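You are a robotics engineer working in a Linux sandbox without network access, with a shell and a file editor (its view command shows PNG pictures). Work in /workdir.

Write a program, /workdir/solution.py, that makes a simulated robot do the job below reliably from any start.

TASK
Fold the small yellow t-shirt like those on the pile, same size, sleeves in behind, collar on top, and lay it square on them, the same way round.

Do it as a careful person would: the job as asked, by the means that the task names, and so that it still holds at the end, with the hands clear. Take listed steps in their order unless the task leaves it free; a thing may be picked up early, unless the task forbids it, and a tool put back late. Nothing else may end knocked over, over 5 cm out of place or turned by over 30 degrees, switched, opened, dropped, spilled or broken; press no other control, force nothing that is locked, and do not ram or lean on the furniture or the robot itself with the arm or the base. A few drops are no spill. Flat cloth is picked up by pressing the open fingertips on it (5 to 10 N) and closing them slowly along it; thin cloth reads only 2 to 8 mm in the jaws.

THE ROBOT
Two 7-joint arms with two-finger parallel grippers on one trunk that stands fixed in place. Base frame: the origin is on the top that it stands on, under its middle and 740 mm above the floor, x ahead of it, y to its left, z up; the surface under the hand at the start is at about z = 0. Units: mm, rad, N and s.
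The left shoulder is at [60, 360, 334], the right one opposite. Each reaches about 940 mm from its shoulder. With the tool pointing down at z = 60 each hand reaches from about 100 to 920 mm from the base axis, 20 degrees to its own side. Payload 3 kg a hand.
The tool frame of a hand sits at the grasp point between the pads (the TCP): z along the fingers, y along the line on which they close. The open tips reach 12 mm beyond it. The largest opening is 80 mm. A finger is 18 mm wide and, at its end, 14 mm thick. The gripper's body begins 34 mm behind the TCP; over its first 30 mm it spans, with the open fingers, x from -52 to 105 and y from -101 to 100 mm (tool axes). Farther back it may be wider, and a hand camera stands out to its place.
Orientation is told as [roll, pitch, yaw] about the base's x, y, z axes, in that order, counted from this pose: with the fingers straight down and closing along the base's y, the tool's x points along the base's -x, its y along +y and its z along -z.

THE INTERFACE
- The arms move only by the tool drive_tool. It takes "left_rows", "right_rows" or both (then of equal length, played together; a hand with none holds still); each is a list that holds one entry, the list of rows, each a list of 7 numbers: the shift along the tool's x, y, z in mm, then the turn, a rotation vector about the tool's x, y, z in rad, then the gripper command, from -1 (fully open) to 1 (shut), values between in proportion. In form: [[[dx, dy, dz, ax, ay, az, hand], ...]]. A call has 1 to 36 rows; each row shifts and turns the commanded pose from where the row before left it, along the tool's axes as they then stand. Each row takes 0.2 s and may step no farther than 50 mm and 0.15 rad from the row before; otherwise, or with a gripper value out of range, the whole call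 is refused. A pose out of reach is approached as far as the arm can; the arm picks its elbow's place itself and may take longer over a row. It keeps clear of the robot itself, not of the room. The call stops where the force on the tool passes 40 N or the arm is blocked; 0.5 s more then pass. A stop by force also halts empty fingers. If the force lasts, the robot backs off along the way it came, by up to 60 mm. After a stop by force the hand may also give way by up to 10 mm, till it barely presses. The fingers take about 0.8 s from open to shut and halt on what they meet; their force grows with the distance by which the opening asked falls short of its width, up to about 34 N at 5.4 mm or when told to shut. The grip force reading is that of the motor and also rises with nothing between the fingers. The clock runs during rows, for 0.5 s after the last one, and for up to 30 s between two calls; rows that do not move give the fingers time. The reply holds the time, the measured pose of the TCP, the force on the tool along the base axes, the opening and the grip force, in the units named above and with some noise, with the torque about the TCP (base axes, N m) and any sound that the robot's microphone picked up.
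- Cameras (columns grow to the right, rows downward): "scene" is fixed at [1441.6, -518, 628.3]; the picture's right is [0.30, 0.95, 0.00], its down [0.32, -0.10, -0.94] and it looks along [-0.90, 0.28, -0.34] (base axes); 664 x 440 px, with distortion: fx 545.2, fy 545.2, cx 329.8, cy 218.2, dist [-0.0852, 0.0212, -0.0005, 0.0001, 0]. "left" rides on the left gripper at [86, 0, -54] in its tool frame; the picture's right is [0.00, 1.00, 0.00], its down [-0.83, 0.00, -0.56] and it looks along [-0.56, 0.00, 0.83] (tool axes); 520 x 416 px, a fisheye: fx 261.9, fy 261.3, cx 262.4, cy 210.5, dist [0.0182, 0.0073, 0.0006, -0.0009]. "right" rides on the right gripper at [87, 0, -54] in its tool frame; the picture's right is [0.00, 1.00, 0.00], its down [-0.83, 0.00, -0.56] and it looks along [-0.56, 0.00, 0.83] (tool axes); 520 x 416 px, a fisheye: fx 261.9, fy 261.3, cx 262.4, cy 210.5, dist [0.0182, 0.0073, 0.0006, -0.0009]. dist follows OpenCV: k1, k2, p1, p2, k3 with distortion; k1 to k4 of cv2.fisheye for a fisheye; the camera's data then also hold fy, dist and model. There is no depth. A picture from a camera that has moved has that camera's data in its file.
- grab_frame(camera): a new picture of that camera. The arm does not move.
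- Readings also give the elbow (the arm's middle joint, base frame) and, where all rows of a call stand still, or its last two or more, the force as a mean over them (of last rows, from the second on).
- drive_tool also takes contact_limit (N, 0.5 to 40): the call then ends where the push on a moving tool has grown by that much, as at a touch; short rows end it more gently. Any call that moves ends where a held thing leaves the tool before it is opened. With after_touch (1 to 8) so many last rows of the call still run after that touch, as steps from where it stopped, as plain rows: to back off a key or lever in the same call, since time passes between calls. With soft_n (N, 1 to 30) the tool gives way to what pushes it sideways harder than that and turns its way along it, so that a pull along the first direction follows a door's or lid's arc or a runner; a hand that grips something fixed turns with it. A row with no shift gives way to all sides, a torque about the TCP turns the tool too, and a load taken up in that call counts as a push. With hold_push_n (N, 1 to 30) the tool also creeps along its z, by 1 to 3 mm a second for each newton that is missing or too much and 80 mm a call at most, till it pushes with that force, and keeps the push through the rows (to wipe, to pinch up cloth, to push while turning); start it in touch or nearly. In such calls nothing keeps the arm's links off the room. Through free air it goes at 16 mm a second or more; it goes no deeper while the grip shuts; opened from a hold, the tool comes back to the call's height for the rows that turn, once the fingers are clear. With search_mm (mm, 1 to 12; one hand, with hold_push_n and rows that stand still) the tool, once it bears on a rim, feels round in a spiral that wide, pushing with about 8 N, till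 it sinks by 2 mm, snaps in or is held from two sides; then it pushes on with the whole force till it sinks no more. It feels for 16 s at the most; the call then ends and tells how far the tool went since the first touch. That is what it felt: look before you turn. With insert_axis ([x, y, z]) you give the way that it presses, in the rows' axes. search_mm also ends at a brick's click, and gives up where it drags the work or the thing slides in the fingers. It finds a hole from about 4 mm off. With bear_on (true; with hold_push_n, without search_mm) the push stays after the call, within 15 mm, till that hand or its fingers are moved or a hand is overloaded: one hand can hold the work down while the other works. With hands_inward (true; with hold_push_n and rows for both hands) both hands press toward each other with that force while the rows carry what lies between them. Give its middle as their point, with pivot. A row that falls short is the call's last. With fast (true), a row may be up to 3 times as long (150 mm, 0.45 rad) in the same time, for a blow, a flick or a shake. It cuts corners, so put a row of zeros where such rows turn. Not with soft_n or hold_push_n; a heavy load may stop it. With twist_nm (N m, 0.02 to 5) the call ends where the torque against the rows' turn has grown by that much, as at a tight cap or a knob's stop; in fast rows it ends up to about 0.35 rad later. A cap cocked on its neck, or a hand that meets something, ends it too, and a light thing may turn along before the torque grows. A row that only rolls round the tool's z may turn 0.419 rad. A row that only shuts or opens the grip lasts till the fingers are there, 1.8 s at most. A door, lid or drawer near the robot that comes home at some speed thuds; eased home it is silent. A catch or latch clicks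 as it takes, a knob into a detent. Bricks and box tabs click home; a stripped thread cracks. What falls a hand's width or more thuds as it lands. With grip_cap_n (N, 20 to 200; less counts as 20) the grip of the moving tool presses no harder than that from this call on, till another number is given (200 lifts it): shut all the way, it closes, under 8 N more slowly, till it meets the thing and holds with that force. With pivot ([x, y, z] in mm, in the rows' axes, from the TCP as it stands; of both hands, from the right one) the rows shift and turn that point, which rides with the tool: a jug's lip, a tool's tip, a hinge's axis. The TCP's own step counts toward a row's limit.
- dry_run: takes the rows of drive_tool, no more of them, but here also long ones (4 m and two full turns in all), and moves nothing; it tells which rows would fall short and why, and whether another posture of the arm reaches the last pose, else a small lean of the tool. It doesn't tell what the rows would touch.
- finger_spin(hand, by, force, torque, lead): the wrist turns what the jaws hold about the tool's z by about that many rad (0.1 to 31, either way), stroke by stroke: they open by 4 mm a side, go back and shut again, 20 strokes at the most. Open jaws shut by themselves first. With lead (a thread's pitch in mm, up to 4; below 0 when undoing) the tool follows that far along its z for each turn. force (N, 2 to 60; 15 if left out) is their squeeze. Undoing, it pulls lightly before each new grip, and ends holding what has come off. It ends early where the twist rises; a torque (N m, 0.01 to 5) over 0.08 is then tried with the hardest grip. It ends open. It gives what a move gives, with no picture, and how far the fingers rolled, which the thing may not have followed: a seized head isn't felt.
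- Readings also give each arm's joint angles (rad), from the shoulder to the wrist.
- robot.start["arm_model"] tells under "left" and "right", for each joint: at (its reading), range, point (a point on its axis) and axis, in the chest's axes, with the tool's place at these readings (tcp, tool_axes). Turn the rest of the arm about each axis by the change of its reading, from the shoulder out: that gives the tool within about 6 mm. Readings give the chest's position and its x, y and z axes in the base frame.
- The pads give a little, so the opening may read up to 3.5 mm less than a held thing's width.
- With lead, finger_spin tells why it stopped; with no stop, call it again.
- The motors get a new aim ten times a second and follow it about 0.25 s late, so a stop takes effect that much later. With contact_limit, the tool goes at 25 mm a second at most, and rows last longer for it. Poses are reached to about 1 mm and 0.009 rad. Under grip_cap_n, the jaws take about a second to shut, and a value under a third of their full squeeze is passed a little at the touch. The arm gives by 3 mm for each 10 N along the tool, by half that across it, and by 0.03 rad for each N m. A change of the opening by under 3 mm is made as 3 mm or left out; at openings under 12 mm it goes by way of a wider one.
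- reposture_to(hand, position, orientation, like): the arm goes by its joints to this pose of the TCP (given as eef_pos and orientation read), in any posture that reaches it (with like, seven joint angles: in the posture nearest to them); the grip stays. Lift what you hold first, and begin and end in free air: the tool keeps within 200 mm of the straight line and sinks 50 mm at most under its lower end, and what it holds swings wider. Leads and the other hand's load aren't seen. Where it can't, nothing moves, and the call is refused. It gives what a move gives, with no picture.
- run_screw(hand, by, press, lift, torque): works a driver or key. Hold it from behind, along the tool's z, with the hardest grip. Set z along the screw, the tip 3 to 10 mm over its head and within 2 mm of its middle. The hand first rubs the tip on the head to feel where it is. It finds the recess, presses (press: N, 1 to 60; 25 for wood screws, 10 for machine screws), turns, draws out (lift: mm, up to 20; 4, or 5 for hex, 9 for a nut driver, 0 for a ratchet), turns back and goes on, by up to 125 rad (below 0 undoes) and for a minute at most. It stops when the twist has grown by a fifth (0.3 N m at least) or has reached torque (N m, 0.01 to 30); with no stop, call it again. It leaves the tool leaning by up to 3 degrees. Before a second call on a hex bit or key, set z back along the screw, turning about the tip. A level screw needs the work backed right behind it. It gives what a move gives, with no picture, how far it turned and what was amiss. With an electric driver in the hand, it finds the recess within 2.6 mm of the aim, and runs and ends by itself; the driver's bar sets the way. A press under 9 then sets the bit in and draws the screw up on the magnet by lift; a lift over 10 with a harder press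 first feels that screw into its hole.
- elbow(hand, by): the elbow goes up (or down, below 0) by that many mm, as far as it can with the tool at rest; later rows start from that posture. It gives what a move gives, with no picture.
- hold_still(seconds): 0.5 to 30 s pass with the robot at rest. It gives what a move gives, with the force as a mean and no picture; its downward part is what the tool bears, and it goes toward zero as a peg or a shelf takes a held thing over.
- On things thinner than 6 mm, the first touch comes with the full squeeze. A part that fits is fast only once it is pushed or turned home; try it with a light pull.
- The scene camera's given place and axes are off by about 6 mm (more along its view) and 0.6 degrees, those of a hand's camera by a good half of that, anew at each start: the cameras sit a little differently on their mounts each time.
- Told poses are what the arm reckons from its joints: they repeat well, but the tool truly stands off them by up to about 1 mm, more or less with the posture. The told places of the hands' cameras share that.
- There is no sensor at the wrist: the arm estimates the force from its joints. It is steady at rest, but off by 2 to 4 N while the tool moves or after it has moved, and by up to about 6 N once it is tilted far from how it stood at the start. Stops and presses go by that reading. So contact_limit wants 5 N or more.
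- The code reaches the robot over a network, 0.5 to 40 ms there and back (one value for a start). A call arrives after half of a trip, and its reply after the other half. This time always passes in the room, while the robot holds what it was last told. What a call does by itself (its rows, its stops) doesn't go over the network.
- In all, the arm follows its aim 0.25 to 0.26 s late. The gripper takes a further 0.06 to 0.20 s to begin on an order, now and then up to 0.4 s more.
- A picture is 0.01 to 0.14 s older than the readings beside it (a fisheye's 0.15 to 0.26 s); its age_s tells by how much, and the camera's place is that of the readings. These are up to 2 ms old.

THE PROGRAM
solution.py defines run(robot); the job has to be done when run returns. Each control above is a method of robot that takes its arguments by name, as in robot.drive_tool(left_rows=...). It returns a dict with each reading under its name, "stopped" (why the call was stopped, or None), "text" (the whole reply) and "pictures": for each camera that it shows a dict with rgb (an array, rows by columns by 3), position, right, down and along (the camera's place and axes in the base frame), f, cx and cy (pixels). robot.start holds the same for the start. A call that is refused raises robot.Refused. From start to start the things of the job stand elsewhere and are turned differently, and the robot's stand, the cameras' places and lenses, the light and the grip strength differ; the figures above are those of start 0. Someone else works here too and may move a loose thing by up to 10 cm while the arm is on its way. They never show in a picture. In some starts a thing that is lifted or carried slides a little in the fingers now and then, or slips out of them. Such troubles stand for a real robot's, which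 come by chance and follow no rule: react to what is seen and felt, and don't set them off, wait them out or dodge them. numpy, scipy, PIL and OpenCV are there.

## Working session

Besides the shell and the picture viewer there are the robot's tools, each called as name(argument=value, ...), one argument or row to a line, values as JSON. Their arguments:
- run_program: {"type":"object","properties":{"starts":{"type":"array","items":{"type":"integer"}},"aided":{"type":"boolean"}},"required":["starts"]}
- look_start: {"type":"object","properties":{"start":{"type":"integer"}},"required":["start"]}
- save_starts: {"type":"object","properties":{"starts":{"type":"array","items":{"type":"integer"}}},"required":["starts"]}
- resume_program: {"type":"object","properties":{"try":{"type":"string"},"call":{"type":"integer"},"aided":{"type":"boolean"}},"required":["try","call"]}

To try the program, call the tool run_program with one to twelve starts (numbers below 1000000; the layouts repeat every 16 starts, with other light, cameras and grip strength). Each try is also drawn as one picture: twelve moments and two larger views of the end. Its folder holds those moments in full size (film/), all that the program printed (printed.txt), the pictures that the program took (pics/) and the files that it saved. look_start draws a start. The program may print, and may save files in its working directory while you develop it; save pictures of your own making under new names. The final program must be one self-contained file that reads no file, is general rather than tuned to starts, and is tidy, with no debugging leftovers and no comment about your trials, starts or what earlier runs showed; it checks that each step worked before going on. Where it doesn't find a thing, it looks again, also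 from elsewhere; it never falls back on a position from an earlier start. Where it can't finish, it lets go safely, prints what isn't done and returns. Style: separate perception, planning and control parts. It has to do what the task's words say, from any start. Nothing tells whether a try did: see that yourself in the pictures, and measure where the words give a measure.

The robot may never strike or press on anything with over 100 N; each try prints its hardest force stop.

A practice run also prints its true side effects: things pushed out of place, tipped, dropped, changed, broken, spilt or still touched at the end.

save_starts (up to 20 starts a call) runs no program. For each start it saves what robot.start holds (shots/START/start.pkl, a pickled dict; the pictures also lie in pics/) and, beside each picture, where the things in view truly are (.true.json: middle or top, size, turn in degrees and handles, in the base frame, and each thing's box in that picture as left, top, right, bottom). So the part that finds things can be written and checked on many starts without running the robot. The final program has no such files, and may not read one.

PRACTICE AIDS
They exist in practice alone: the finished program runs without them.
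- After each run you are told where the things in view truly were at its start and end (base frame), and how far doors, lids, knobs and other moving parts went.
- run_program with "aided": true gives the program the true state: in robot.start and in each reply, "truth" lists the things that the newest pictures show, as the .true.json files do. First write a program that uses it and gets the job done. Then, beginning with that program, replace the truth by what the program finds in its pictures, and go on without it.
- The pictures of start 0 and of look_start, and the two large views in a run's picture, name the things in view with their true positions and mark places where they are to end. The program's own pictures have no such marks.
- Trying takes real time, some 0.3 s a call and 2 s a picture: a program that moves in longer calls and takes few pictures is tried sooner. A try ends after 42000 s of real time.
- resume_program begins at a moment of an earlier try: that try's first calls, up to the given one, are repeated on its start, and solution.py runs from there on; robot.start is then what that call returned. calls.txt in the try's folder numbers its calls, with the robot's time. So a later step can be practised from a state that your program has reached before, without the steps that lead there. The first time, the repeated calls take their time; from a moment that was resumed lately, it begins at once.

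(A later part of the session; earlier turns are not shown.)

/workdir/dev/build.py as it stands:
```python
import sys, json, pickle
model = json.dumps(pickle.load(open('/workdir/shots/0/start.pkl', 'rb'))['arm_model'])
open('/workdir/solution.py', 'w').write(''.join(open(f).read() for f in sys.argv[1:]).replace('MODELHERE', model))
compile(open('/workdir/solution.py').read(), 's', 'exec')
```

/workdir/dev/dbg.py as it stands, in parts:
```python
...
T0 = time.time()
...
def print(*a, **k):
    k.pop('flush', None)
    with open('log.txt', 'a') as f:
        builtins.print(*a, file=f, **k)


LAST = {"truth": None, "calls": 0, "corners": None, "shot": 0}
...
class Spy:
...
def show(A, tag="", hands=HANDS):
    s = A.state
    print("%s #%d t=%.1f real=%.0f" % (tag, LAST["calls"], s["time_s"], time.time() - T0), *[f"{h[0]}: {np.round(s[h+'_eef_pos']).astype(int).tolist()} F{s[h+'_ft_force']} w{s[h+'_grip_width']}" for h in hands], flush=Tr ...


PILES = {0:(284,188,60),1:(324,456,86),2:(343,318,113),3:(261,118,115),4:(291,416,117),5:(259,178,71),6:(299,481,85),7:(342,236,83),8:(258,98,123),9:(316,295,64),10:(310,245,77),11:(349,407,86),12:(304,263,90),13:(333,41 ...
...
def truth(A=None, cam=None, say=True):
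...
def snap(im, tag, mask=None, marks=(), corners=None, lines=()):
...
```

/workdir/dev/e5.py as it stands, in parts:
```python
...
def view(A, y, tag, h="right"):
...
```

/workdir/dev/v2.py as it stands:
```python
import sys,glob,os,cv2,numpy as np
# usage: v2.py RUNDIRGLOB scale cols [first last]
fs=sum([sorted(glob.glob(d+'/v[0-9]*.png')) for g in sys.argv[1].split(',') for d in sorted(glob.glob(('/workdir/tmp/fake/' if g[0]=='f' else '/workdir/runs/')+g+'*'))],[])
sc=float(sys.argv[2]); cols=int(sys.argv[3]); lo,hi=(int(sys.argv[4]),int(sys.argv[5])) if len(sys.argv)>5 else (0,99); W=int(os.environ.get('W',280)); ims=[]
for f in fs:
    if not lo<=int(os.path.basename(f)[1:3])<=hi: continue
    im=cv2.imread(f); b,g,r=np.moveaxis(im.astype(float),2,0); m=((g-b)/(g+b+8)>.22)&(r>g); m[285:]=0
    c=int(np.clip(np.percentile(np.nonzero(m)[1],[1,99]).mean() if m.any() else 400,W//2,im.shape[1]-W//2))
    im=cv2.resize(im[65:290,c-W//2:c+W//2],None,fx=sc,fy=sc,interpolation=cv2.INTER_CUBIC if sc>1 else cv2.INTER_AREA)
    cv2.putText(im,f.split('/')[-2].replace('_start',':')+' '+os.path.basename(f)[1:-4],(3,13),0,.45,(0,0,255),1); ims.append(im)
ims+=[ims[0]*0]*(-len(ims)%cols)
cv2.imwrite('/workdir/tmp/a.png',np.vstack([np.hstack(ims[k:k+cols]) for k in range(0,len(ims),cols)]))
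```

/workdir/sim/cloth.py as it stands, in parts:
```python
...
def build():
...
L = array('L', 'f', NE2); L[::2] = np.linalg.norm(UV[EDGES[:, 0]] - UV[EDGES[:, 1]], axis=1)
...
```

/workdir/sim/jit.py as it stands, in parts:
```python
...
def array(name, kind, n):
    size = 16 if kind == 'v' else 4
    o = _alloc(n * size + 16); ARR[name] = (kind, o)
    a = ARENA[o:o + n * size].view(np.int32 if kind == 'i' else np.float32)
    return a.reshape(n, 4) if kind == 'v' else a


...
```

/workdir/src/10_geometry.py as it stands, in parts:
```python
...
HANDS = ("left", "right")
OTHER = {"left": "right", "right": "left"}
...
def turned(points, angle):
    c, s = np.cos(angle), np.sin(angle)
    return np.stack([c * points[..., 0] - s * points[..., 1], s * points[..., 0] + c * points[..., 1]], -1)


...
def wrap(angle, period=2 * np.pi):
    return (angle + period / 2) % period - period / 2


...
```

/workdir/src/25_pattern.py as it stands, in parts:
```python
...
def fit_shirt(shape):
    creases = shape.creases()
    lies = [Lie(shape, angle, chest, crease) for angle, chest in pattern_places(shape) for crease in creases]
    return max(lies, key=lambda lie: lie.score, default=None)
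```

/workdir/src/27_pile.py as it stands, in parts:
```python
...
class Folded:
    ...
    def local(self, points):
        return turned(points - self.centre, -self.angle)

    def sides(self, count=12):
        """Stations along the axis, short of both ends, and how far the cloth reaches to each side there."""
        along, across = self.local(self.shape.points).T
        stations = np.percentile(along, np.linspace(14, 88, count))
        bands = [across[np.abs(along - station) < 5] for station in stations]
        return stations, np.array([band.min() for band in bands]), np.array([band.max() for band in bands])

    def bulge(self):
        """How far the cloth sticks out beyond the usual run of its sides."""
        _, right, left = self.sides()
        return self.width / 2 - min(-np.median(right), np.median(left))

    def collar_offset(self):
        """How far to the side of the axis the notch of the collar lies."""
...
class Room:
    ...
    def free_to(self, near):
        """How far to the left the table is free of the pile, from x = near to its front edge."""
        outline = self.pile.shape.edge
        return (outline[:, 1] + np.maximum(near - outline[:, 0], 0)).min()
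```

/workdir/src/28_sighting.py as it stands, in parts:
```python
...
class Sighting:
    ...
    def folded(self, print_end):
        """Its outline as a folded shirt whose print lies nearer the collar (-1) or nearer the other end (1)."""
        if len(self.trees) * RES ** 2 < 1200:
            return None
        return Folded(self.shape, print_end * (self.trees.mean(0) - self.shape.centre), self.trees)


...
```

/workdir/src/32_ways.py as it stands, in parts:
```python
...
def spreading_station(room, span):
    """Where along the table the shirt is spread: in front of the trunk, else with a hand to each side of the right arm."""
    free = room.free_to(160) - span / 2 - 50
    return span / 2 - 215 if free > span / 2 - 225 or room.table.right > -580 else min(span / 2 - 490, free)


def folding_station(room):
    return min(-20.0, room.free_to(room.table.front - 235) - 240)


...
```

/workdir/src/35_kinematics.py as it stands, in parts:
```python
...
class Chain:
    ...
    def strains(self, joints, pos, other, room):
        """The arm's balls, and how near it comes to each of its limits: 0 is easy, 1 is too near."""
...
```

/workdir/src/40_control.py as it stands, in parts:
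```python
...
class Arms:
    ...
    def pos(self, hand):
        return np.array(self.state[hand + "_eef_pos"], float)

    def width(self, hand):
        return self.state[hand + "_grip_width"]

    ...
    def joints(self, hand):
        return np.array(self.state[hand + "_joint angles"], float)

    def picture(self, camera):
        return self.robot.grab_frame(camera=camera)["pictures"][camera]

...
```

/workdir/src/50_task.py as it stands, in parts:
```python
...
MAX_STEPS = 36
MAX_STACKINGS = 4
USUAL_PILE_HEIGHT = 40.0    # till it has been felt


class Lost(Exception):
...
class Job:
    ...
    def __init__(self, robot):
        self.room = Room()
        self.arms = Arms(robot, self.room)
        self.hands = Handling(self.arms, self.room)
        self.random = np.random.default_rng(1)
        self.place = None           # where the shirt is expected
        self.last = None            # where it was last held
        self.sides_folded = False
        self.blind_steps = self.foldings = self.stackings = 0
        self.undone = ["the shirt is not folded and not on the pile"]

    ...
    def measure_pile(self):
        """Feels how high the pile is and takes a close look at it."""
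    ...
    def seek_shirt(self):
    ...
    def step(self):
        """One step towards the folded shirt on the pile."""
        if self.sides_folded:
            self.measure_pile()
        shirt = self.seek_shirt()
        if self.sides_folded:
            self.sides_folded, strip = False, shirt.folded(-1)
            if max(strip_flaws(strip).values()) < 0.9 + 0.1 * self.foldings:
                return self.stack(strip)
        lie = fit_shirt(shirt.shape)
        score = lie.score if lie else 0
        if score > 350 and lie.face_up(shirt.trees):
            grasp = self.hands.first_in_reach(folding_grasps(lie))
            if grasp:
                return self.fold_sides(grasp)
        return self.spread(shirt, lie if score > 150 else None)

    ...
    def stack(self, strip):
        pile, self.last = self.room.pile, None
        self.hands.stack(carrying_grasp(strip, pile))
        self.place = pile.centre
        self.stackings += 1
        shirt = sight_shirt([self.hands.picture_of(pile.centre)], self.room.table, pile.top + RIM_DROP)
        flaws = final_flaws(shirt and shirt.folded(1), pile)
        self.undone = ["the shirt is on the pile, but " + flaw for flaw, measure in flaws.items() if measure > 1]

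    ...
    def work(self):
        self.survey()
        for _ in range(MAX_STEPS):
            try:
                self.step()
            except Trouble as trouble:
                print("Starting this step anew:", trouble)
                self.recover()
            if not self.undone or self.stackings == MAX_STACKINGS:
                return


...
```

```bash
cd /workdir && python3 - <<'E'
s=open('src/50_task.py').read()
s=s.replace('''        if self.sides_folded:
            self.measure_pile()
        shirt = self.seek_shirt()
        if self.sides_folded:
            self.sides_folded, strip = False, shirt.folded(-1)
''','''        self.undone = [NOT_BEGUN]
        if self.sides_folded:
            self.measure_pile()
        shirt = self.seek_shirt()
        if self.sides_folded:
            strip = shirt.folded(-1)
''')
s=s.replace('''        lie = fit_shirt(shirt.shape)
''','''        self.sides_folded, lie = False, fit_shirt(shirt.shape)
''')
s=s.replace('''["the shirt is not folded and not on the pile"]''','[NOT_BEGUN]')
s=s.replace('''USUAL_PILE_HEIGHT = 40.0    # till it has been felt
''','''USUAL_PILE_HEIGHT = 40.0    # till it has been felt
NOT_BEGUN = "the shirt does not lie folded on the pile"
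''')
s=s.replace('''        self.place = pile.centre
''','''        self.place, self.sides_folded = pile.centre, False
''')
s=s.replace('''        for _ in range(MAX_STEPS):
''','''        for steps_left in range(MAX_STEPS, 0, -1):
''')
s=s.replace('''            if not self.undone or self.stackings == MAX_STACKINGS:''','''            if not self.undone or NOT_BEGUN not in self.undone and (self.stackings == MAX_STACKINGS or steps_left < 10):''')
s=s.replace('NOT_BEGUN','NOT_STACKED')
open('src/50_task.py','w').write(s)
E
cp dev/dbg.py dev/dbg_old.py
cat > dev/watch.py <<'E'


def after(owner, name):
    def deco(g):
        f = getattr(owner, name) if owner else globals()[name]
        def call(*a, **k):
            r = f(*a, **k); g(r, *a, **k); return r
        setattr(owner, name, call) if owner else globals().__setitem__(name, call)
    return deco


def before(owner, name):
    def deco(g):
        f = getattr(owner, name)
        def call(*a, **k):
            g(*a, **k); return f(*a, **k)
        setattr(owner, name, call)
    return deco


def shoot(tag, marks=(), lines=()):
    s = LAST["shirt"]; L = LAST.pop("lie", None)
    snap(s.view.rgb, tag + ("_%d" % L.score if L else ""), None, marks, truth(), list(lines) + ([L.edge] if L and L.score > 150 else []))
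    np.savez_compressed("m%02d" % LAST["shot"], mask=s.shape.mask, trees=s.trees, front=s.shape.front)


@after(None, "sight_shirt")
def _(r, *a): LAST["shirt"] = r or LAST.get("shirt")
@after(None, "fit_shirt")
def _(r, *a): LAST["lie"] = r
@after(Job, "seek_shirt")
def _(r, J): show(J.arms, "LOOK %d" % (LAST["shot"] + 1), ())
@after(Job, "survey")
def _(r, J): print("table", J.room.table.front, J.room.table.right, "free", J.room.free_to(160).round(), "stations", round(spreading_station(J.room, 370)), round(folding_station(J.room)))
@after(Job, "measure_pile")
def _(r, J): p = J.room.pile; print("   pile", p.centre.round(), np.degrees(p.angle).round(1), p.length.round(), p.width.round(), round(p.top), "true", PILES[START % 16])
@after(None, "strip_flaws")
def _(r, s): print("   STRIP", {k.split()[1]: round(float(v), 2) for k, v in r.items()}, s and (s.length.round(), s.width.round(), np.ptp(s.sides()[1:], axis=0)[[0, 3, 6, 9, 11]].round(), "collar", s.collar_offset(), "print", s.local(s.trees.mean(0)).round(), "at", s.centre.round(), np.degrees(s.angle).round()))
@after(None, "final_flaws")
def _(r, s, p):
    print("   FINAL", {" ".join(k.split()[1:3]): round(float(v), 2) for k, v in r.items()})
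    if s:
        o = p.local(s.shape.edge)
        print("   size %d x %d widths %s fill %.3f bulge %d collar %d turn %.1f from %s to %s" % (s.length, s.width, np.ptp(s.sides()[1:], axis=0)[[0, 2, 4, 6, 9, 11]].round(), s.fill, s.bulge(), s.collar_offset(), np.degrees(wrap(s.angle - p.angle)), o.min(0).round(), o.max(0).round()))
    c = PILES[START % 16]
    shoot("end", lines=[np.array(c[:2]) + turned(np.array([(1, 1), (1, -1), (-1, -1), (-1, 1)]) * [114.5, 94.5], np.radians(c[2] - 90))])
@before(Handling, "spread")
def _(H, g): print("  spread taut", g.taut and round(g.taut), "span", round(g.span), "angle", round(np.degrees(g.angle)), "score", round(LAST["lie"].score)); shoot("p" if g.taut else "g", g.points.values())
@before(Handling, "fold_sides")
def _(H, g): print("  Z taut", round(g.taut), "span", round(g.span), "angle", round(np.degrees(g.angle)), "score", round(LAST["lie"].score)); shoot("Z", g.points.values())
@before(Handling, "stack")
def _(H, g, *a): print("  U span", round(g.span), "angle", round(np.degrees(g.angle))); shoot("U", g.points.values())
@after(Handling, "stack")
def _(r, H, *a): H.arms.picture("scene"); show(H.arms, "   stacked", ())
@after(Handling, "nip")
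def _(r, H, hands, *a): show(H.arms, "   nip", hands)
@after(Handling, "stretch")
def _(r, H, hung): show(H.arms, "   stretched %d" % r.span)
@before(Handling, "let_go")
def _(H, *a, **k): show(H.arms, "   let go strain %.2f" % LAST.pop("strain", 0))
@after(Arms, "plan")
def _(r, A, way, level=False): LAST["strain"] = max(LAST.get("strain", 0), r[1] * (not level))


START = int(os.getcwd().split("start")[-1])
_run = run


def run(robot):
    _run(Spy(robot))
    builtins.print(open("log.txt").read().split("\n")[-2], "real %d" % (time.time() - T0))
E
cat > dev/b.sh <<'E'
cd /workdir; python3 dev/build.py src/[1-5]*.py dev/dbg.py dev/watch.py "$@"; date
E
echo "
MAX_STACKINGS, MAX_STEPS = 1, 14" > dev/x1.py
bash dev/b.sh dev/x1.py; cd sim; (LAYERS=1 timeout 550 python3 try.py 12 1 > ../tmp/o1 2>&1 &) ; LAYERS=1 timeout 550 python3 try.py 6 1 > ../tmp/o2 2>&1; sleep 5; cat ../tmp/o1 ../tmp/o2; grep -v truth ../tmp/fake/f1_start12/log.txt
```

```text
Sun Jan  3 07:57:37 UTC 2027
Traceback (most recent call last):
  File "/workdir/sim/try.py", line 6, in <module>
    exec(open(os.environ.get('PROG', '/workdir/solution.py')).read())
    ~~~~^^^^^^^^^^^^^^^^^^^^^^^^^^^^^^^^^^^^^^^^^^^^^^^^^^^^^^^^^^^^^
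  File "<string>", line 1420, in <module>
ValueError: invalid literal for int() with base 10: '/workdir/sim'
Traceback (most recent call last):
  File "/workdir/sim/try.py", line 6, in <module>
    exec(open(os.environ.get('PROG', '/workdir/solution.py')).read())
    ~~~~^^^^^^^^^^^^^^^^^^^^^^^^^^^^^^^^^^^^^^^^^^^^^^^^^^^^^^^^^^^^^
  File "<string>", line 1420, in <module>
ValueError: invalid literal for int() with base 10: '/workdir/sim'
table {'front': np.float64(496.0), 'right': np.float64(-746.0), 'left': np.float64(798.0)}
white {'left': np.float64(0.0)}
white #10 t=12.9 real=2 l: [394, 263, 53] F[-0.1, -0.4, 0.3] w0.0 r: [400, -330, 440] F[0.4, 0.4, 0.4] w44.0
white up #11 t=13.8 real=2 l: [394, 263, 130] F[-0.2, -0.2, -0.3] w0.0 r: [400, -330, 440] F[0.2, 0.1, 0.8] w44.0
look 0 score -725 flap 0.52 #18 t=19.6 real=3 l: [340, 111, 430] F[-0.5, -0.8, 0.3] w44.0 r: [340, -149, 430] F[-0.3, 0.6, -0.3] w44.0
pinched span None #28 t=34.1 real=8 l: [197, -38, 11] F[-0.8, 0.8, -0.4] w0.0 r: [330, -187, 45] F[-0.2, 0.4, 1.1] w12.0
lifted #29 t=37.8 real=9 l: [430, -230, 480] F[0.6, 0.2, 0.4] w0.0 r: [430, -430, 480] F[0.0, 0.1, -0.2] w12.0
stretched 180 #29 t=37.8 real=9 l: [430, -230, 480] F[0.6, 0.2, 0.4] w0.0 r: [430, -430, 480] F[0.0, 0.1, -0.2] w12.0
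laid #31 t=42.1 real=11 l: [235, -240, 45] F[-0.0, 0.0, 0.5] w0.0 r: [235, -420, 45] F[-0.1, -0.9, 1.0] w12.0
look 1 score -586 flap 0.60 #34 t=45.2 real=13 l: [340, -200, 430] F[-0.9, 0.6, 0.8] w44.0 r: [340, -460, 430] F[0.3, -0.4, -0.0] w44.0
pinched span None #44 t=59.0 real=17 l: [377, -361, 18] F[-0.1, 0.1, -0.4] w4.0 r: [307, -548, 45] F[-0.2, 1.1, 0.6] w20.0
lifted #45 t=61.9 real=18 l: [430, -230, 480] F[-0.8, -0.3, -1.0] w4.0 r: [430, -430, 480] F[0.3, -0.4, 0.5] w20.0
stretched 252 #48 t=64.0 real=18 l: [430, -182, 480] F[0.2, -6.0, -0.3] w4.0 r: [430, -478, 480] F[-0.8, 6.0, 1.6] w20.0
laid #50 t=68.4 real=20 l: [218, -204, 45] F[0.4, -1.0, -0.5] w4.0 r: [218, -456, 45] F[-0.5, 0.1, -0.7] w20.0
look 2 score -23 flap 0.47 #53 t=71.5 real=21 l: [340, -200, 430] F[0.5, -0.2, -1.1] w44.0 r: [340, -460, 430] F[0.3, 0.0, 0.1] w44.0
pinched span None #63 t=85.0 real=25 l: [323, -259, 15] F[0.6, -1.0, -0.1] w4.0 r: [342, -458, 45] F[0.3, -0.9, 0.3] w12.0
lifted #64 t=87.9 real=25 l: [430, -230, 480] F[-0.2, -0.2, 1.1] w4.0 r: [430, -430, 480] F[0.1, -0.4, 0.4] w12.0
stretched 221 #66 t=89.2 real=26 l: [430, -198, 480] F[0.8, -6.2, -0.5] w4.0 r: [430, -462, 480] F[0.5, 5.0, -1.3] w12.0
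laid #68 t=93.7 real=27 l: [226, -219, 45] F[0.4, 0.0, 0.7] w4.0 r: [226, -441, 45] F[0.7, 0.6, 0.0] w12.0
look 3 score 144 flap 0.19 #71 t=96.8 real=28 l: [340, -200, 430] F[-0.2, 0.8, 0.7] w44.0 r: [340, -460, 430] F[-0.5, 0.1, 0.9] w44.0
pinched span None #75 t=103.6 real=28 l: [354, -157, 15] F[0.2, 0.1, -0.2] w4.0 r: [428, -485, 15] F[-0.1, 1.2, -1.1] w4.0
lifted #76 t=106.2 real=29 l: [430, -162, 480] F[-0.4, -0.0, 0.1] w4.0 r: [430, -498, 480] F[-0.2, -0.5, -0.1] w4.0
stretched 452 #81 t=109.6 real=29 l: [430, -82, 480] F[0.3, -4.6, -0.4] w4.0 r: [430, -578, 480] F[-0.3, 5.3, -0.2] w4.0
laid #83 t=114.9 real=30 l: [155, -104, 24] F[0.2, 0.1, 0.9] w4.0 r: [155, -556, 24] F[0.6, -0.5, 0.9] w4.0
look 4 score 313 flap 0.33 #86 t=118.4 real=31 l: [340, -200, 430] F[0.8, 0.0, -0.4] w44.0 r: [340, -460, 430] F[0.4, 0.6, 0.3] w44.0
pinched span None #90 t=126.6 real=32 l: [144, -169, 15] F[-0.0, -1.4, 0.1] w4.0 r: [160, -539, 15] F[-0.3, 0.8, -0.7] w8.0
lifted #91 t=130.3 real=32 l: [430, -145, 480] F[-0.1, -0.1, -0.8] w4.0 r: [430, -515, 480] F[0.2, -0.1, 0.4] w8.0
stretched 364 #92 t=131.0 real=32 l: [430, -129, 480] F[0.8, -4.0, 0.0] w4.0 r: [430, -531, 480] F[0.3, 2.9, 0.7] w8.0
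laid #94 t=135.8 real=33 l: [165, -148, 24] F[-0.7, -0.7, -0.1] w4.0 r: [165, -512, 24] F[-0.1, -0.4, -0.2] w8.0
```

```bash
cd /workdir && rm -rf tmp/fake/* && python3 - <<'E'
s=open('dev/watch.py').read()
s=s.replace('''START = int(os.getcwd().split("start")[-1])
_run = run


def run(robot):
''','''_run = run
setup = lambda: None


def run(robot):
    global START
    START = int(os.getcwd().split("start")[-1]); setup()
''')
open('dev/watch.py','w').write(s)
E
cat > dev/f.sh <<'E'
# usage: f.sh SEED START START [pre]
cd /workdir/sim; export OMP_NUM_THREADS=1 OPENBLAS_NUM_THREADS=1
LAYERS=1 timeout 560 python3 try.py $2 $1 $4 > ../tmp/o1 2>&1 &
LAYERS=1 timeout 560 python3 try.py $3 $1 $4 > ../tmp/o2 2>&1; wait; tail -12 ../tmp/o1; tail -12 ../tmp/o2
E
bash dev/b.sh dev/x1.py; bash dev/f.sh 1 12 6;  grep -v truth tmp/fake/f1_start12/log.txt | cut -c1-190
```

```text
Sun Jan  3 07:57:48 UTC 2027
Not done: the shirt is on the pile, but its size is off; the shirt is on the pile, but its edges are off; the shirt is on the pile, but it is not square real 14
calls 96 time 174 real 14
Not done: the shirt is on the pile, but its edges are off real 17
calls 116 time 226 real 17
table 512.0 -746.0 free 164.0 stations -305 -76
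LOOK 1 #8 t=9.4 real=1
  spread taut None span 127 angle 138 score -753
   nip #12 t=16.5 real=2 l: [224, 44, 22] F[0.4, 0.6, -0.1] w4.0 r: [319, -41, 22] F[0.7, 1.3, 0.3] w8.0
   stretched 150 #14 t=21.1 real=3 l: [427, -207, 480] F[-0.1, -8.4, -0.3] w4.0 r: [427, -403, 480] F[0.3, 6.7, -0.7] w8.0
   let go strain 1.04 #15 t=26.4 real=3 l: [212, -65, 45] F[-0.1, -2.5, -0.1] w4.0 r: [212, -215, 45] F[0.2, 2.2, -0.2] w8.0
LOOK 2 #20 t=32.6 real=4
  spread taut None span 269 angle 89 score -114
   nip #24 t=40.2 real=4 l: [344, -9, 18] F[0.7, 0.7, 0.4] w8.0 r: [340, -278, 14] F[0.2, -0.4, 0.0] w4.0
   stretched 383 #31 t=47.3 real=5 l: [427, -93, 480] F[-0.1, -5.1, -0.8] w8.0 r: [427, -517, 480] F[0.1, 3.8, -0.3] w4.0
   let go strain 1.16 #32 t=52.2 real=5 l: [192, -106, 45] F[0.8, -0.2, -0.8] w8.0 r: [192, -490, 45] F[0.2, -0.2, -0.5] w4.0
LOOK 3 #36 t=56.0 real=6
  spread taut 268 span 264 angle 161 score 839
   nip #40 t=64.3 real=7 l: [213, -88, 14] F[1.7, 0.2, -0.3] w4.0 r: [462, -176, 14] F[-0.9, 0.8, -1.2] w4.0
   let go strain 0.93 #42 t=72.9 real=8 l: [187, 57, 45] F[-0.1, -2.5, -0.4] w4.0 r: [187, -215, 45] F[0.9, 2.6, -0.4] w4.0
LOOK 4 #46 t=76.7 real=8
  spread taut 359 span 347 angle 73 score 561
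   nip #50 t=84.6 real=9 l: [477, 20, 14] F[0.2, 0.7, -0.7] w4.0 r: [374, -311, 14] F[0.5, -1.0, -0.0] w4.0
   let go strain 0.89 #52 t=92.4 real=9 l: [192, -128, 24] F[-0.2, -0.7, -1.1] w4.0 r: [192, -490, 24] F[-0.8, 1.2, 0.2] w4.0
LOOK 5 #56 t=96.4 real=10
  Z taut 368 span 356 angle 90 score 617
   nip #60 t=103.7 real=10 l: [369, -119, 14] F[-0.4, 0.4, 0.7] w4.0 r: [366, -475, 14] F[0.4, -0.3, 0.7] w4.0
   let go strain 0.89 #62 t=112.9 real=11 l: [472, 108, 28] F[-0.8, -0.1, -0.3] w4.0 r: [472, -260, 28] F[0.2, 0.8, 0.6] w4.0
   pile [303. 263.] 0.1 234.0 191.0 43 true (304, 263, 90)
LOOK 6 #76 t=136.1 real=12
   STRIP {'length': 0.1, 'width': 0.37, 'tapers': 0.83, 'sticks': 0.79, 'print': 0.35, 'collar': 0.33} (np.float64(415.0), np.float64(185.0), array([162., 166., 168., 178., 182.]), 'collar',
  U span 109 angle 0
   nip #80 t=145.1 real=12 l: [440, -106, 17] F[-2.2, -0.7, -0.2] w8.0 r: [331, -107, 17] F[1.8, 0.4, -0.1] w4.0
   nip #84 t=149.3 real=12 r: [331, -107, 17] F[0.2, -0.3, 0.3] w8.0
   ~ elbow left t 158.0600000000029 [-0.1, -0.1, -0.0, 2.2, 0.4, 1.5, -1.8]
   ~ elbow right t 159.5600000000029 [0.9, 0.4, -0.0, 1.7, 0.1, 0.7, -0.7]
   let go strain 0.60 #90 t=165.6 real=15 l: [414, 318, 75] F[0.3, 0.2, -0.1] w8.0 r: [414, 209, 75] F[-1.2, -0.5, -0.4] w8.0
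   stacked #92 t=167.2 real=15
   FINAL {'is turned': 0.79, 'size is': 1.55, 'edges are': 1.84, 'sticks out': 0.36, 'is not': 1.3, 'collar is': 0.5}
   size 227 x 226 widths [221. 225. 221. 220. 209. 189.] fill 0.792 bulge 5 collar 11 turn 5.4 from [ -78. -106.] to [139. 123.]
Not done: the shirt is on the pile, but its size is off; the shirt is on the pile, but its edges are off; the shirt is on the pile, but it is not square
```

```bash
cd /workdir && python3 - <<'E'
s=open('src/32_ways.py').read()
s=s.replace('''    free = room.free_to(160) - span / 2 - 50
    return span / 2 - 215 if free > span / 2 - 225 or room.table.right > -580 else min(span / 2 - 490, free)
''','''    width = max(span, 340)
    free = room.free_to(160) - width / 2 - 50
    return width / 2 - 215 if free > width / 2 - 225 or room.table.right > -580 else min(width / 2 - 490, free)
''')
open('src/32_ways.py','w').write(s)
s=open('dev/watch.py').read()
s=s.replace('''@after(Arms, "plan")
def _(r, A, way, level=False): LAST["strain"] = max(LAST.get("strain", 0), r[1] * (not level))
''','''@after(Arms, "plan")
def _(r, A, way, level=False):
    rows, s = r
    if s > .8 and len(rows) == 2:
        S = np.array([[A.chains[h].strains(p.joints[None], p.pos, o, A.room)[1][0] for p, o in zip(rows[h], rows[OTHER[h]])] for h in HANDS]); j, i, k = np.unravel_index(S.argmax(), S.shape)
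        print("   ~ plan %.2f" % s, "level" * level, "lr"[j], "gap trunk ground limit stretch wall miss q3 q5".split()[k], "%d/%d" % (i, len(S[0])), rows[HANDS[j]][i].pos.round(), rows[HANDS[j]][i].joints.round(1))
''').replace('''"   let go strain %.2f" % LAST.pop("strain", 0)''','"   let go"')
open('dev/watch.py','w').write(s)
E
bash dev/b.sh dev/x1.py; bash dev/f.sh 1 12 6; bash dev/f.sh 1 8 15;  bash dev/f.sh 1 3 0; grep -h "plan\|anew\|Not\|The" tmp/fake/f1_*/log.txt | cut -c1-150; python3 dev/v2.py f1 0.5 10
```

```text
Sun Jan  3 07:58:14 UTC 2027
Not done: the shirt is on the pile, but it is turned against the pile; the shirt is on the pile, but its edges are off; the shirt is on the pile, but it is not square real 16
calls 99 time 175 real 16
Not done: the shirt does not lie folded on the pile real 32
calls 168 time 318 real 32
Not done: the shirt does not lie folded on the pile real 32
calls 190 time 336 real 32
Not done: the shirt does not lie folded on the pile real 29
calls 169 time 307 real 29
Not done: the shirt does not lie folded on the pile real 27
calls 159 time 288 real 27
Not done: the shirt does not lie folded on the pile real 29
calls 192 time 341 real 29
   ~ plan 0.82  r limit 22/23 [ 233. -424.   24.] [ 0.   0.2 -0.4  3.   0.7  0.5 -2.6]
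   ~ plan 0.82  r limit 0/7 [ 233. -424.   24.] [ 0.   0.2 -0.4  3.   0.7  0.5 -2.6]
   ~ plan 1.13  r limit 22/24 [ 192. -490.   24.] [-0.3  0.1 -0.4  3.1  0.1  0.4 -2.4]
   ~ plan 1.78 level r limit 12/20 [ 195. -488.   90.] [-0.6 -0.4 -0.2  3.2 -0.5  0.6 -1. ]
   ~ plan 1.09  r limit 21/22 [ 210. -468.   24.] [-0.   0.2 -0.5  3.  -0.2  0.4 -1.9]
   ~ plan 1.17 level r limit 27/29 [ 213. -431.   24.] [ 0.2  0.2 -0.5  3.1  1.1  0.4 -3.3]
   ~ plan 1.51 level r ground 23/29 [ 230. -431.   42.] [ 0.1  0.2 -0.6  2.9  0.7  0.9 -3.2]
   ~ plan 1.44 level r trunk 28/30 [ 195. -402.   24.] [ 0.1  0.1 -0.3  3.1  1.3  0.4 -3.4]
   ~ plan 1.33 level l stretch 26/29 [ 230. -428.   54.] [1.2 1.4 0.2 0.6 0.3 1.2 1.2]
   ~ plan 0.85 level l trunk 28/29 [ 147. -209.   24.] [1.1 0.7 0.2 1.9 0.5 0.8 0.8]
   ~ plan 2.81 level l gap 29/37 [ 482. -415.   36.] [ 1.2  1.6 -0.3  0.4 -0.2  0.8 -1.9]
   ~ plan 3.62 level l gap 24/28 [ 482. -415.   42.] [ 1.1  1.6 -0.1  0.4 -0.4  0.8 -1.7]
   ~ plan 0.89 level r ground 34/37 [ 147. -209.   24.] [0.2 0.3 0.5 2.9 0.6 0.7 0.1]
   ~ plan 3.36 level l gap 24/26 [ 482. -415.   30.] [ 1.2  1.5 -0.3  0.4 -0.2  0.8 -1.7]
   ~ plan 1.61 level l stretch 30/33 [ 203. -432.   42.] [1.2 1.5 0.3 0.4 0.2 1.3 1.2]
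   ~ plan 1.07  r limit 21/22 [ 214. -462.   24.] [-0.1  0.2 -0.4  3.  -0.3  0.4 -1.8]
   ~ plan 1.10  r limit 19/20 [ 207. -472.   24.] [-0.   0.2 -0.5  3.  -0.3  0.4 -1.9]
   ~ plan 1.16 level r limit 10/20 [ 304. -373.  102.] [ 0.3 -0.3 -0.4  3.1 -0.8  0.6 -0.8]
   ~ plan 1.82 level l gap 19/27 [ 457. -371.  102.] [ 1.   1.1  0.2  1.  -0.3  0.8 -1.9]
   ~ plan 1.86 level r q3 26/27 [ 457. -371.   24.] [ 2.3 -0.6 -2.4  2.3 -0.6  0.9 -2.8]
   ~ plan 1.10  r limit 22/24 [ 219. -455.   24.] [ 0.   0.2 -0.4  3.1  0.3  0.4 -2.3]
   ~ plan 1.13  r limit 21/22 [ 204. -476.   24.] [-0.3  0.1 -0.4  3.1 -0.6  0.4 -1.6]
   ~ plan 0.82  r limit 0/7 [ 204. -476.   45.] [-0.3  0.1 -0.3  3.  -0.3  0.7 -1.8]
   ~ plan 1.08  r limit 21/22 [ 214. -462.   24.] [ 0.   0.2 -0.5  3.  -0.2  0.4 -1.9]
   ~ plan 1.14  r limit 23/25 [ 192. -490.   24.] [-0.2  0.2 -0.5  3.1  0.1  0.4 -2.3]
   ~ plan 0.82  r limit 21/22 [ 192. -490.   45.] [ 0.   0.1 -0.6  3.  -0.3  0.7 -1.9]
   ~ plan 0.84  r limit 0/8 [ 192. -490.   45.] [ 0.   0.1 -0.6  3.  -0.3  0.6 -1.9]
   ~ plan 1.14  r limit 22/24 [ 214. -462.   24.] [-0.   0.2 -0.5  3.1  0.1  0.4 -2.2]
   ~ plan 0.84  r limit 0/6 [ 192. -490.   24.] [-0.7  0.2 -0.1  3.   0.2  0.5 -2.6]
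   ~ plan 1.23 level r limit 11/20 [ 300. -401.  102.] [ 0.3 -0.3 -0.5  3.1 -0.9  0.6 -0.9]
   ~ plan 1.15  r limit 23/24 [ 192. -490.   24.] [ 0.1  0.2 -0.7  3.1 -0.3  0.3 -1.9]
   ~ plan 0.87  r limit 23/25 [ 192. -490.   45.] [ 0.1  0.1 -0.7  3.  -0.3  0.6 -1.9]
   ~ plan 0.83  r limit 0/7 [ 192. -490.   45.] [ 0.1  0.1 -0.7  3.  -0.1  0.6 -2.1]
Not done: the shirt does not lie folded on the pile
   ~ plan 1.09 level r limit 12/20 [ 221. -103.  138.] [ 0.7 -0.3  0.4  3.   0.9  0.4 -0.2]
   ~ plan 0.80 level r limit 12/15 [ 221. -103.   42.] [ 0.8  0.2  0.1  3.  -0.2 -0.   0.2]
   ~ plan 0.86  r limit 22/23 [ 242. -395.   24.] [ 0.1  0.2 -0.3  3.   0.8  0.5 -2.6]
   ~ plan 0.86  r limit 0/7 [ 242. -395.   24.] [ 0.1  0.2 -0.3  3.   0.8  0.5 -2.6]
   ~ plan 0.95  r limit 22/24 [ 192. -490.   24.] [-0.2  0.2 -0.4  3.   0.2  0.5 -2.5]
   ~ plan 2.12 level l trunk 35/37 [ 163. -452.   30.] [1.3 1.5 0.2 0.4 0.5 1.2 1.2]
   ~ plan 1.66 level l stretch 36/38 [ 163. -452.   36.] [1.2 1.5 0.3 0.4 0.4 1.2 1.2]
   ~ plan 4.04 level l gap 26/29 [ 469. -424.   36.] [ 1.2  1.6 -0.3  0.4 -0.2  0.7 -1.7]
   ~ plan 3.23 level l gap 23/30 [ 472. -404.   78.] [ 1.2  1.4 -0.1  0.5 -0.2  0.9 -1.7]
   ~ plan 1.14  r limit 19/20 [ 207. -472.   24.] [-0.3  0.1 -0.4  3.1 -0.6  0.4 -1.6]
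   ~ plan 1.16 level r limit 17/21 [ 186. -473.   36.] [-0.3  0.1 -0.5  3.1  1.   0.6 -3.1]
   ~ plan 1.03 level r limit 17/21 [ 205. -480.   36.] [-0.3  0.1 -0.5  3.   1.   0.5 -3.2]
   ~ plan 1.17 level r limit 17/21 [ 186. -473.   36.] [-0.3  0.1 -0.5  3.1  1.   0.6 -3.1]
   ~ plan 1.04 level r limit 17/21 [ 205. -480.   36.] [-0.3  0.1 -0.5  3.   1.   0.5 -3.2]
   ~ plan 1.72 level r trunk 19/21 [ 188. -440.   30.] [-0.2  0.1 -0.4  3.1  1.3  0.5 -3.2]
   ~ plan 1.83 level r limit 13/20 [ 188. -440.   78.] [-0.4 -0.3 -0.4  3.2  0.1  0.6 -2.1]
   ~ plan 0.88  r limit 23/25 [ 192. -490.   24.] [-0.7  0.2 -0.1  3.   0.2  0.5 -2.6]
   ~ plan 0.88  r limit 0/7 [ 192. -490.   24.] [-0.7  0.2 -0.1  3.   0.2  0.5 -2.6]
Not done: the shirt is on the pile, but it is turned against the pile; the shirt is on the pile, but its edges are off; the shirt is on the pile, but 
   ~ plan 0.87  r ground 20/21 [ 155. -120.   24.] [ 1.3  0.2 -0.2  2.9  1.7  0.5 -2.1]
   ~ plan 0.82  r limit 6/11 [ 155. -120.   96.] [ 1.2 -0.1 -0.3  3.   1.1  0.7 -1.6]
Not done: the shirt does not lie folded on the pile
   ~ plan 2.39 level l gap 20/21 [ 374. -221.   24.] [ 1.2  0.8 -0.1  1.8  0.   0.5 -1.6]
   ~ plan 1.38 level r limit 11/19 [ 278. -276.   90.] [ 0.5 -0.2 -0.1  3.1 -0.2  0.4 -1. ]
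   ~ plan 1.38 level r limit 11/20 [ 278. -276.   90.] [ 0.4 -0.2  0.   3.1 -0.1  0.4 -0.4]
   ~ plan 1.62 level r limit 12/22 [ 278. -276.   90.] [ 0.6 -0.3 -0.3  3.2 -0.1  0.3 -1.3]
   ~ plan 0.94  r limit 22/24 [ 242. -395.   24.] [ 0.3  0.2 -0.5  3.   0.9  0.5 -2.6]
   ~ plan 1.16  r limit 21/22 [ 210. -468.   24.] [-0.1  0.1 -0.5  3.1 -0.5  0.3 -1.7]
   ~ plan 2.48 level l stretch 30/32 [ 194. -455.   36.] [1.2 1.5 0.4 0.4 0.2 1.1 1.2]
   ~ plan 4.53 level l miss 27/28 [ 464. -432.   24.] [ 1.2  1.5 -0.3  0.6 -0.3  0.6 -1.6]
   ~ plan 1.12  r limit 21/22 [ 223. -447.   24.] [-0.2  0.1 -0.2  3.1 -0.4  0.4 -1.6]
   ~ plan 0.88  r limit 23/25 [ 192. -490.   24.] [-0.7  0.2 -0.1  3.   0.2  0.5 -2.5]
   ~ plan 0.88  r limit 0/7 [ 192. -490.   24.] [-0.7  0.2 -0.1  3.   0.2  0.5 -2.5]
   ~ plan 1.05  r limit 21/22 [ 215. -460.   24.] [-0.8  0.1  0.2  3.  -0.7  0.4 -1.5]
   ~ plan 0.86  r limit 0/6 [ 192. -490.   24.] [-1.1  0.2  0.2  3.   0.   0.5 -2.5]
   ~ plan 1.08  r limit 21/22 [ 221. -451.   24.] [-0.6  0.1  0.   3.  -0.6  0.4 -1.5]
   ~ plan 0.88  r limit 23/25 [ 192. -489.   24.] [-0.8  0.2  0.   3.   0.1  0.5 -2.5]
   ~ plan 0.88  r limit 0/7 [ 192. -489.   24.] [-0.8  0.2  0.   3.   0.1  0.5 -2.5]
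   ~ plan 0.84  r limit 0/6 [ 192. -490.   24.] [-0.7  0.2 -0.1  3.   0.2  0.5 -2.6]
   ~ plan 0.87  r limit 21/23 [ 192. -490.   24.] [-0.6  0.2 -0.2  3.   0.2  0.5 -2.6]
   ~ plan 0.87  r limit 0/7 [ 192. -490.   24.] [-0.6  0.2 -0.2  3.   0.2  0.5 -2.6]
   ~ plan 0.88  r limit 21/23 [ 192. -490.   24.] [-0.7  0.2 -0.1  3.   0.2  0.5 -2.6]
   ~ plan 0.88  r limit 0/7 [ 192. -490.   24.] [-0.7  0.2 -0.1  3.   0.2  0.5 -2.6]
   ~ plan 0.84  r limit 0/6 [ 192. -490.   24.] [-0.6  0.2 -0.1  3.   0.2  0.5 -2.6]
   ~ plan 0.87  r limit 21/23 [ 192. -490.   24.] [-0.6  0.2 -0.2  3.   0.2  0.5 -2.6]
   ~ plan 0.87  r limit 0/7 [ 192. -490.   24.] [-0.6  0.2 -0.2  3.   0.2  0.5 -2.6]
   ~ plan 0.88  r limit 21/23 [ 192. -490.   24.] [-0.8  0.2 -0.   3.   0.2  0.5 -2.5]
   ~ plan 0.88  r limit 0/7 [ 192. -490.   24.] [-0.8  0.2 -0.   3.   0.2  0.5 -2.5]
Not done: the shirt does not lie folded on the pile
   ~ plan 0.85  r q5 23/24 [ 155. -120.   24.] [ 1.3  0.2 -0.1  2.9  2.   0.5 -2.4]
   ~ plan 0.85  r q5 0/10 [ 155. -120.   24.] [ 1.3  0.2 -0.1  2.9  2.   0.5 -2.4]
   ~ plan 0.86  r limit 30/32 [ 155. -178.   24.] [ 0.9  0.2  0.1  3.   0.3  0.4 -0.8]
   ~ plan 1.01 level l gap 23/28 [368. 104.  90.] [ 1.1  0.1 -0.5  2.8 -0.7  0.1 -1.7]
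   ~ plan 0.93  r limit 22/24 [ 155. -182.   24.] [ 0.3  0.2  0.6  3.   0.2  0.4 -0.8]
   ~ plan 1.11 level l gap 18/25 [129.  80.  90.] [ 0.9 -0.   0.2  2.9  0.9  0.8  0.2]
   ~ plan 0.82 level r limit 11/17 [ 148. -135.  114.] [ 0.7 -0.3  0.6  3.   0.2  0.8 -0.3]
   ~ plan 0.85 level l limit 12/16 [240. 142.  78.] [ 0.6 -0.1  0.3  3.  -0.5  0.3 -0.6]
   ~ plan 0.93 level r limit 12/17 [ 158. -138.  102.] [ 0.7 -0.2  0.6  3.   0.2  0.6 -0.4]
   ~ plan 1.27 level l gap 20/27 [ 421. -122.   90.] [ 0.9  0.5  0.   2.1 -0.5  0.4 -1.6]
   ~ plan 0.89 level l gap 12/19 [178.  92. 114.] [ 0.4 -0.1  0.6  2.9  0.7  0.8  0.2]
Not done: the shirt does not lie folded on the pile
   ~ plan 1.76 level l gap 15/22 [ 390. -209.   90.] [ 1.2  0.6 -0.1  1.9  0.1  0.5 -1.6]
   ~ plan 1.38 level r limit 10/19 [ 293. -271.  102.] [ 0.4 -0.3 -0.1  3.1  0.   0.4 -0.6]
   ~ plan 0.95  r limit 22/24 [ 242. -395.   24.] [ 0.3  0.2 -0.4  3.   0.9  0.5 -2.6]
   ~ plan 0.81  r limit 22/23 [ 235. -419.   24.] [-0.1  0.2 -0.2  3.   0.7  0.6 -2.6]
   ~ plan 0.81  r limit 0/7 [ 235. -419.   24.] [-0.1  0.2 -0.2  3.   0.7  0.6 -2.6]
   ~ plan 1.12  r limit 21/22 [ 224. -445.   24.] [-0.2  0.1 -0.2  3.1 -0.4  0.4 -1.6]
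   ~ plan 1.75 level l stretch 32/33 [ 211. -436.   24.] [1.3 1.5 0.  0.4 0.5 1.2 1.2]
   ~ plan 0.95  r limit 22/24 [ 229. -434.   24.] [-0.4  0.2 -0.1  3.   0.5  0.5 -2.5]
   ~ plan 2.45 level r limit 17/22 [ 226. -455.   90.] [-0.5 -0.3  0.1  3.1 -0.3  0.7 -0.4]
   ~ plan 2.45 level r limit 17/22 [ 226. -455.   90.] [-0.5 -0.3  0.1  3.1 -0.3  0.7 -0.4]
   ~ plan 2.98 level l stretch 18/20 [ 469. -384.   36.] [ 1.   1.5  0.1  0.3 -0.   1.  -1.6]
   ~ plan 1.81 level r limit 11/19 [ 226. -455.   90.] [-0.4 -0.4 -0.1  3.2 -0.3  0.5 -1.2]
   ~ plan 1.06  r limit 21/22 [ 219. -454.   24.] [-0.2  0.1 -0.3  3.  -0.3  0.4 -1.8]
   ~ plan 0.87  r limit 21/22 [ 242. -395.   24.] [ 0.3  0.2 -0.5  3.   0.9  0.5 -2.7]
   ~ plan 0.87  r limit 0/8 [ 242. -395.   24.] [ 0.3  0.2 -0.5  3.   0.9  0.5 -2.7]
   ~ plan 2.48 level l gap 29/30 [ 468. -197.   24.] [ 1.   0.9 -0.1  1.6  0.1  0.7 -2.1]
   ~ plan 2.22 level l gap 28/34 [ 424. -409.   24.] [ 1.1  1.5  0.1  0.5  0.   1.  -2.1]
   ~ plan 1.10  r limit 21/22 [ 206. -474.   24.] [-0.5  0.1 -0.1  3.  -0.7  0.4 -1.5]
   ~ plan 1.34 level r limit 17/26 [ 186. -487.   90.] [-1.  -0.2  0.5  3.1 -0.3  0.7 -0.7]
   ~ plan 1.78 level r limit 14/21 [ 241. -488.  102.] [-0.7 -0.4  0.1  3.2  0.5  0.4 -1.6]
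   ~ plan 1.06  r limit 21/22 [ 202. -478.   24.] [-0.8  0.1  0.1  3.  -0.8  0.4 -1.5]
   ~ plan 0.81  r limit 0/7 [ 202. -478.   45.] [-0.8  0.1  0.2  3.  -0.4  0.7 -1.7]
   ~ plan 1.04  r limit 21/22 [ 218. -456.   24.] [-0.8  0.1  0.2  3.  -0.7  0.4 -1.5]
   ~ plan 1.19 level r limit 19/23 [ 196. -472.   36.] [-0.8  0.1  0.   3.1  1.   0.5 -3.1]
   ~ plan 1.63 level r ground 16/22 [ 215. -480.   42.] [-0.9  0.2 -0.1  2.9  0.8  0.8 -3.1]
   ~ plan 1.18 level r limit 20/23 [ 196. -472.   30.] [-0.8  0.1  0.1  3.1  1.2  0.4 -3.1]
   ~ plan 1.05 level r limit 20/22 [ 215. -480.   30.] [-0.8  0.1  0.1  3.   1.2  0.4 -3.1]
   ~ plan 1.62 level r trunk 22/23 [ 198. -439.   24.] [-0.7  0.1  0.2  3.1  1.5  0.3 -3.2]
   ~ plan 1.63 level r trunk 22/25 [ 198. -439.   24.] [-0.6  0.1  0.3  3.1  1.8  0.2 -3.3]
   ~ plan 1.04  r limit 21/22 [ 206. -473.   24.] [-0.9  0.1  0.2  3.  -0.8  0.4 -1.5]
   ~ plan 1.67 level r q3 16/17 [ 313. -425.   24.] [ 1.7 -0.4 -2.2  3.   0.4  0.1 -2.4]
   ~ plan 0.87 level r limit 10/19 [ 333. -427.  102.] [ 0.5 -0.3 -1.   3.   0.   0.5 -2. ]
   ~ plan 1.28 level r limit 10/20 [ 306. -393.  102.] [ 0.1 -0.3 -0.3  3.1 -0.6  0.5 -1.1]
   ~ plan 1.69 level r q3 17/18 [ 307. -427.   24.] [ 1.7 -0.4 -2.2  3.   0.3  0.1 -2.4]
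   ~ plan 3.53 level l gap 20/27 [ 461. -428.   66.] [ 1.1  1.5  0.1  0.5 -0.2  0.8 -2. ]
   ~ plan 0.93 level r limit 10/19 [ 307. -427.  102.] [ 0.1 -0.2 -0.3  3.  -0.8  0.6 -0.7]
   ~ plan 1.24 level l gap 19/29 [ 307. -427.  114.] [1.2 1.  0.1 1.2 0.2 0.7 1.1]
   ~ plan 0.93  r limit 28/29 [ 242. -395.   24.] [ 0.4  0.2 -0.6  3.   0.9  0.5 -2.6]
   ~ plan 2.58 level l gap 28/32 [ 473. -273.   42.] [ 1.2  1.  -0.2  1.3  0.1  0.8 -2.2]
   ~ plan 3.98 level l miss 38/42 [ 479. -433.   24.] [ 1.3  1.6 -0.5  0.5 -0.   0.6 -1.8]
   ~ plan 0.94  r limit 21/22 [ 241. -399.   24.] [-0.2  0.2 -0.1  3.   0.8  0.5 -2.6]
   ~ plan 2.12 level l gap 17/24 [ 466. -387.   78.] [ 1.1  1.3  0.   0.7 -0.2  1.  -1.7]
   ~ plan 2.43 level l gap 29/30 [ 437. -221.   24.] [ 1.1  0.8 -0.1  1.7 -0.1  0.5 -2.2]
   ~ plan 0.85  r limit 21/22 [ 240. -401.   24.] [-0.3  0.2 -0.1  3.   0.7  0.5 -2.6]
   ~ plan 0.89  r limit 0/7 [ 240. -401.   24.] [-0.2  0.2 -0.   3.   0.7  0.5 -2.5]
Not done: the shirt does not lie folded on the pile
```

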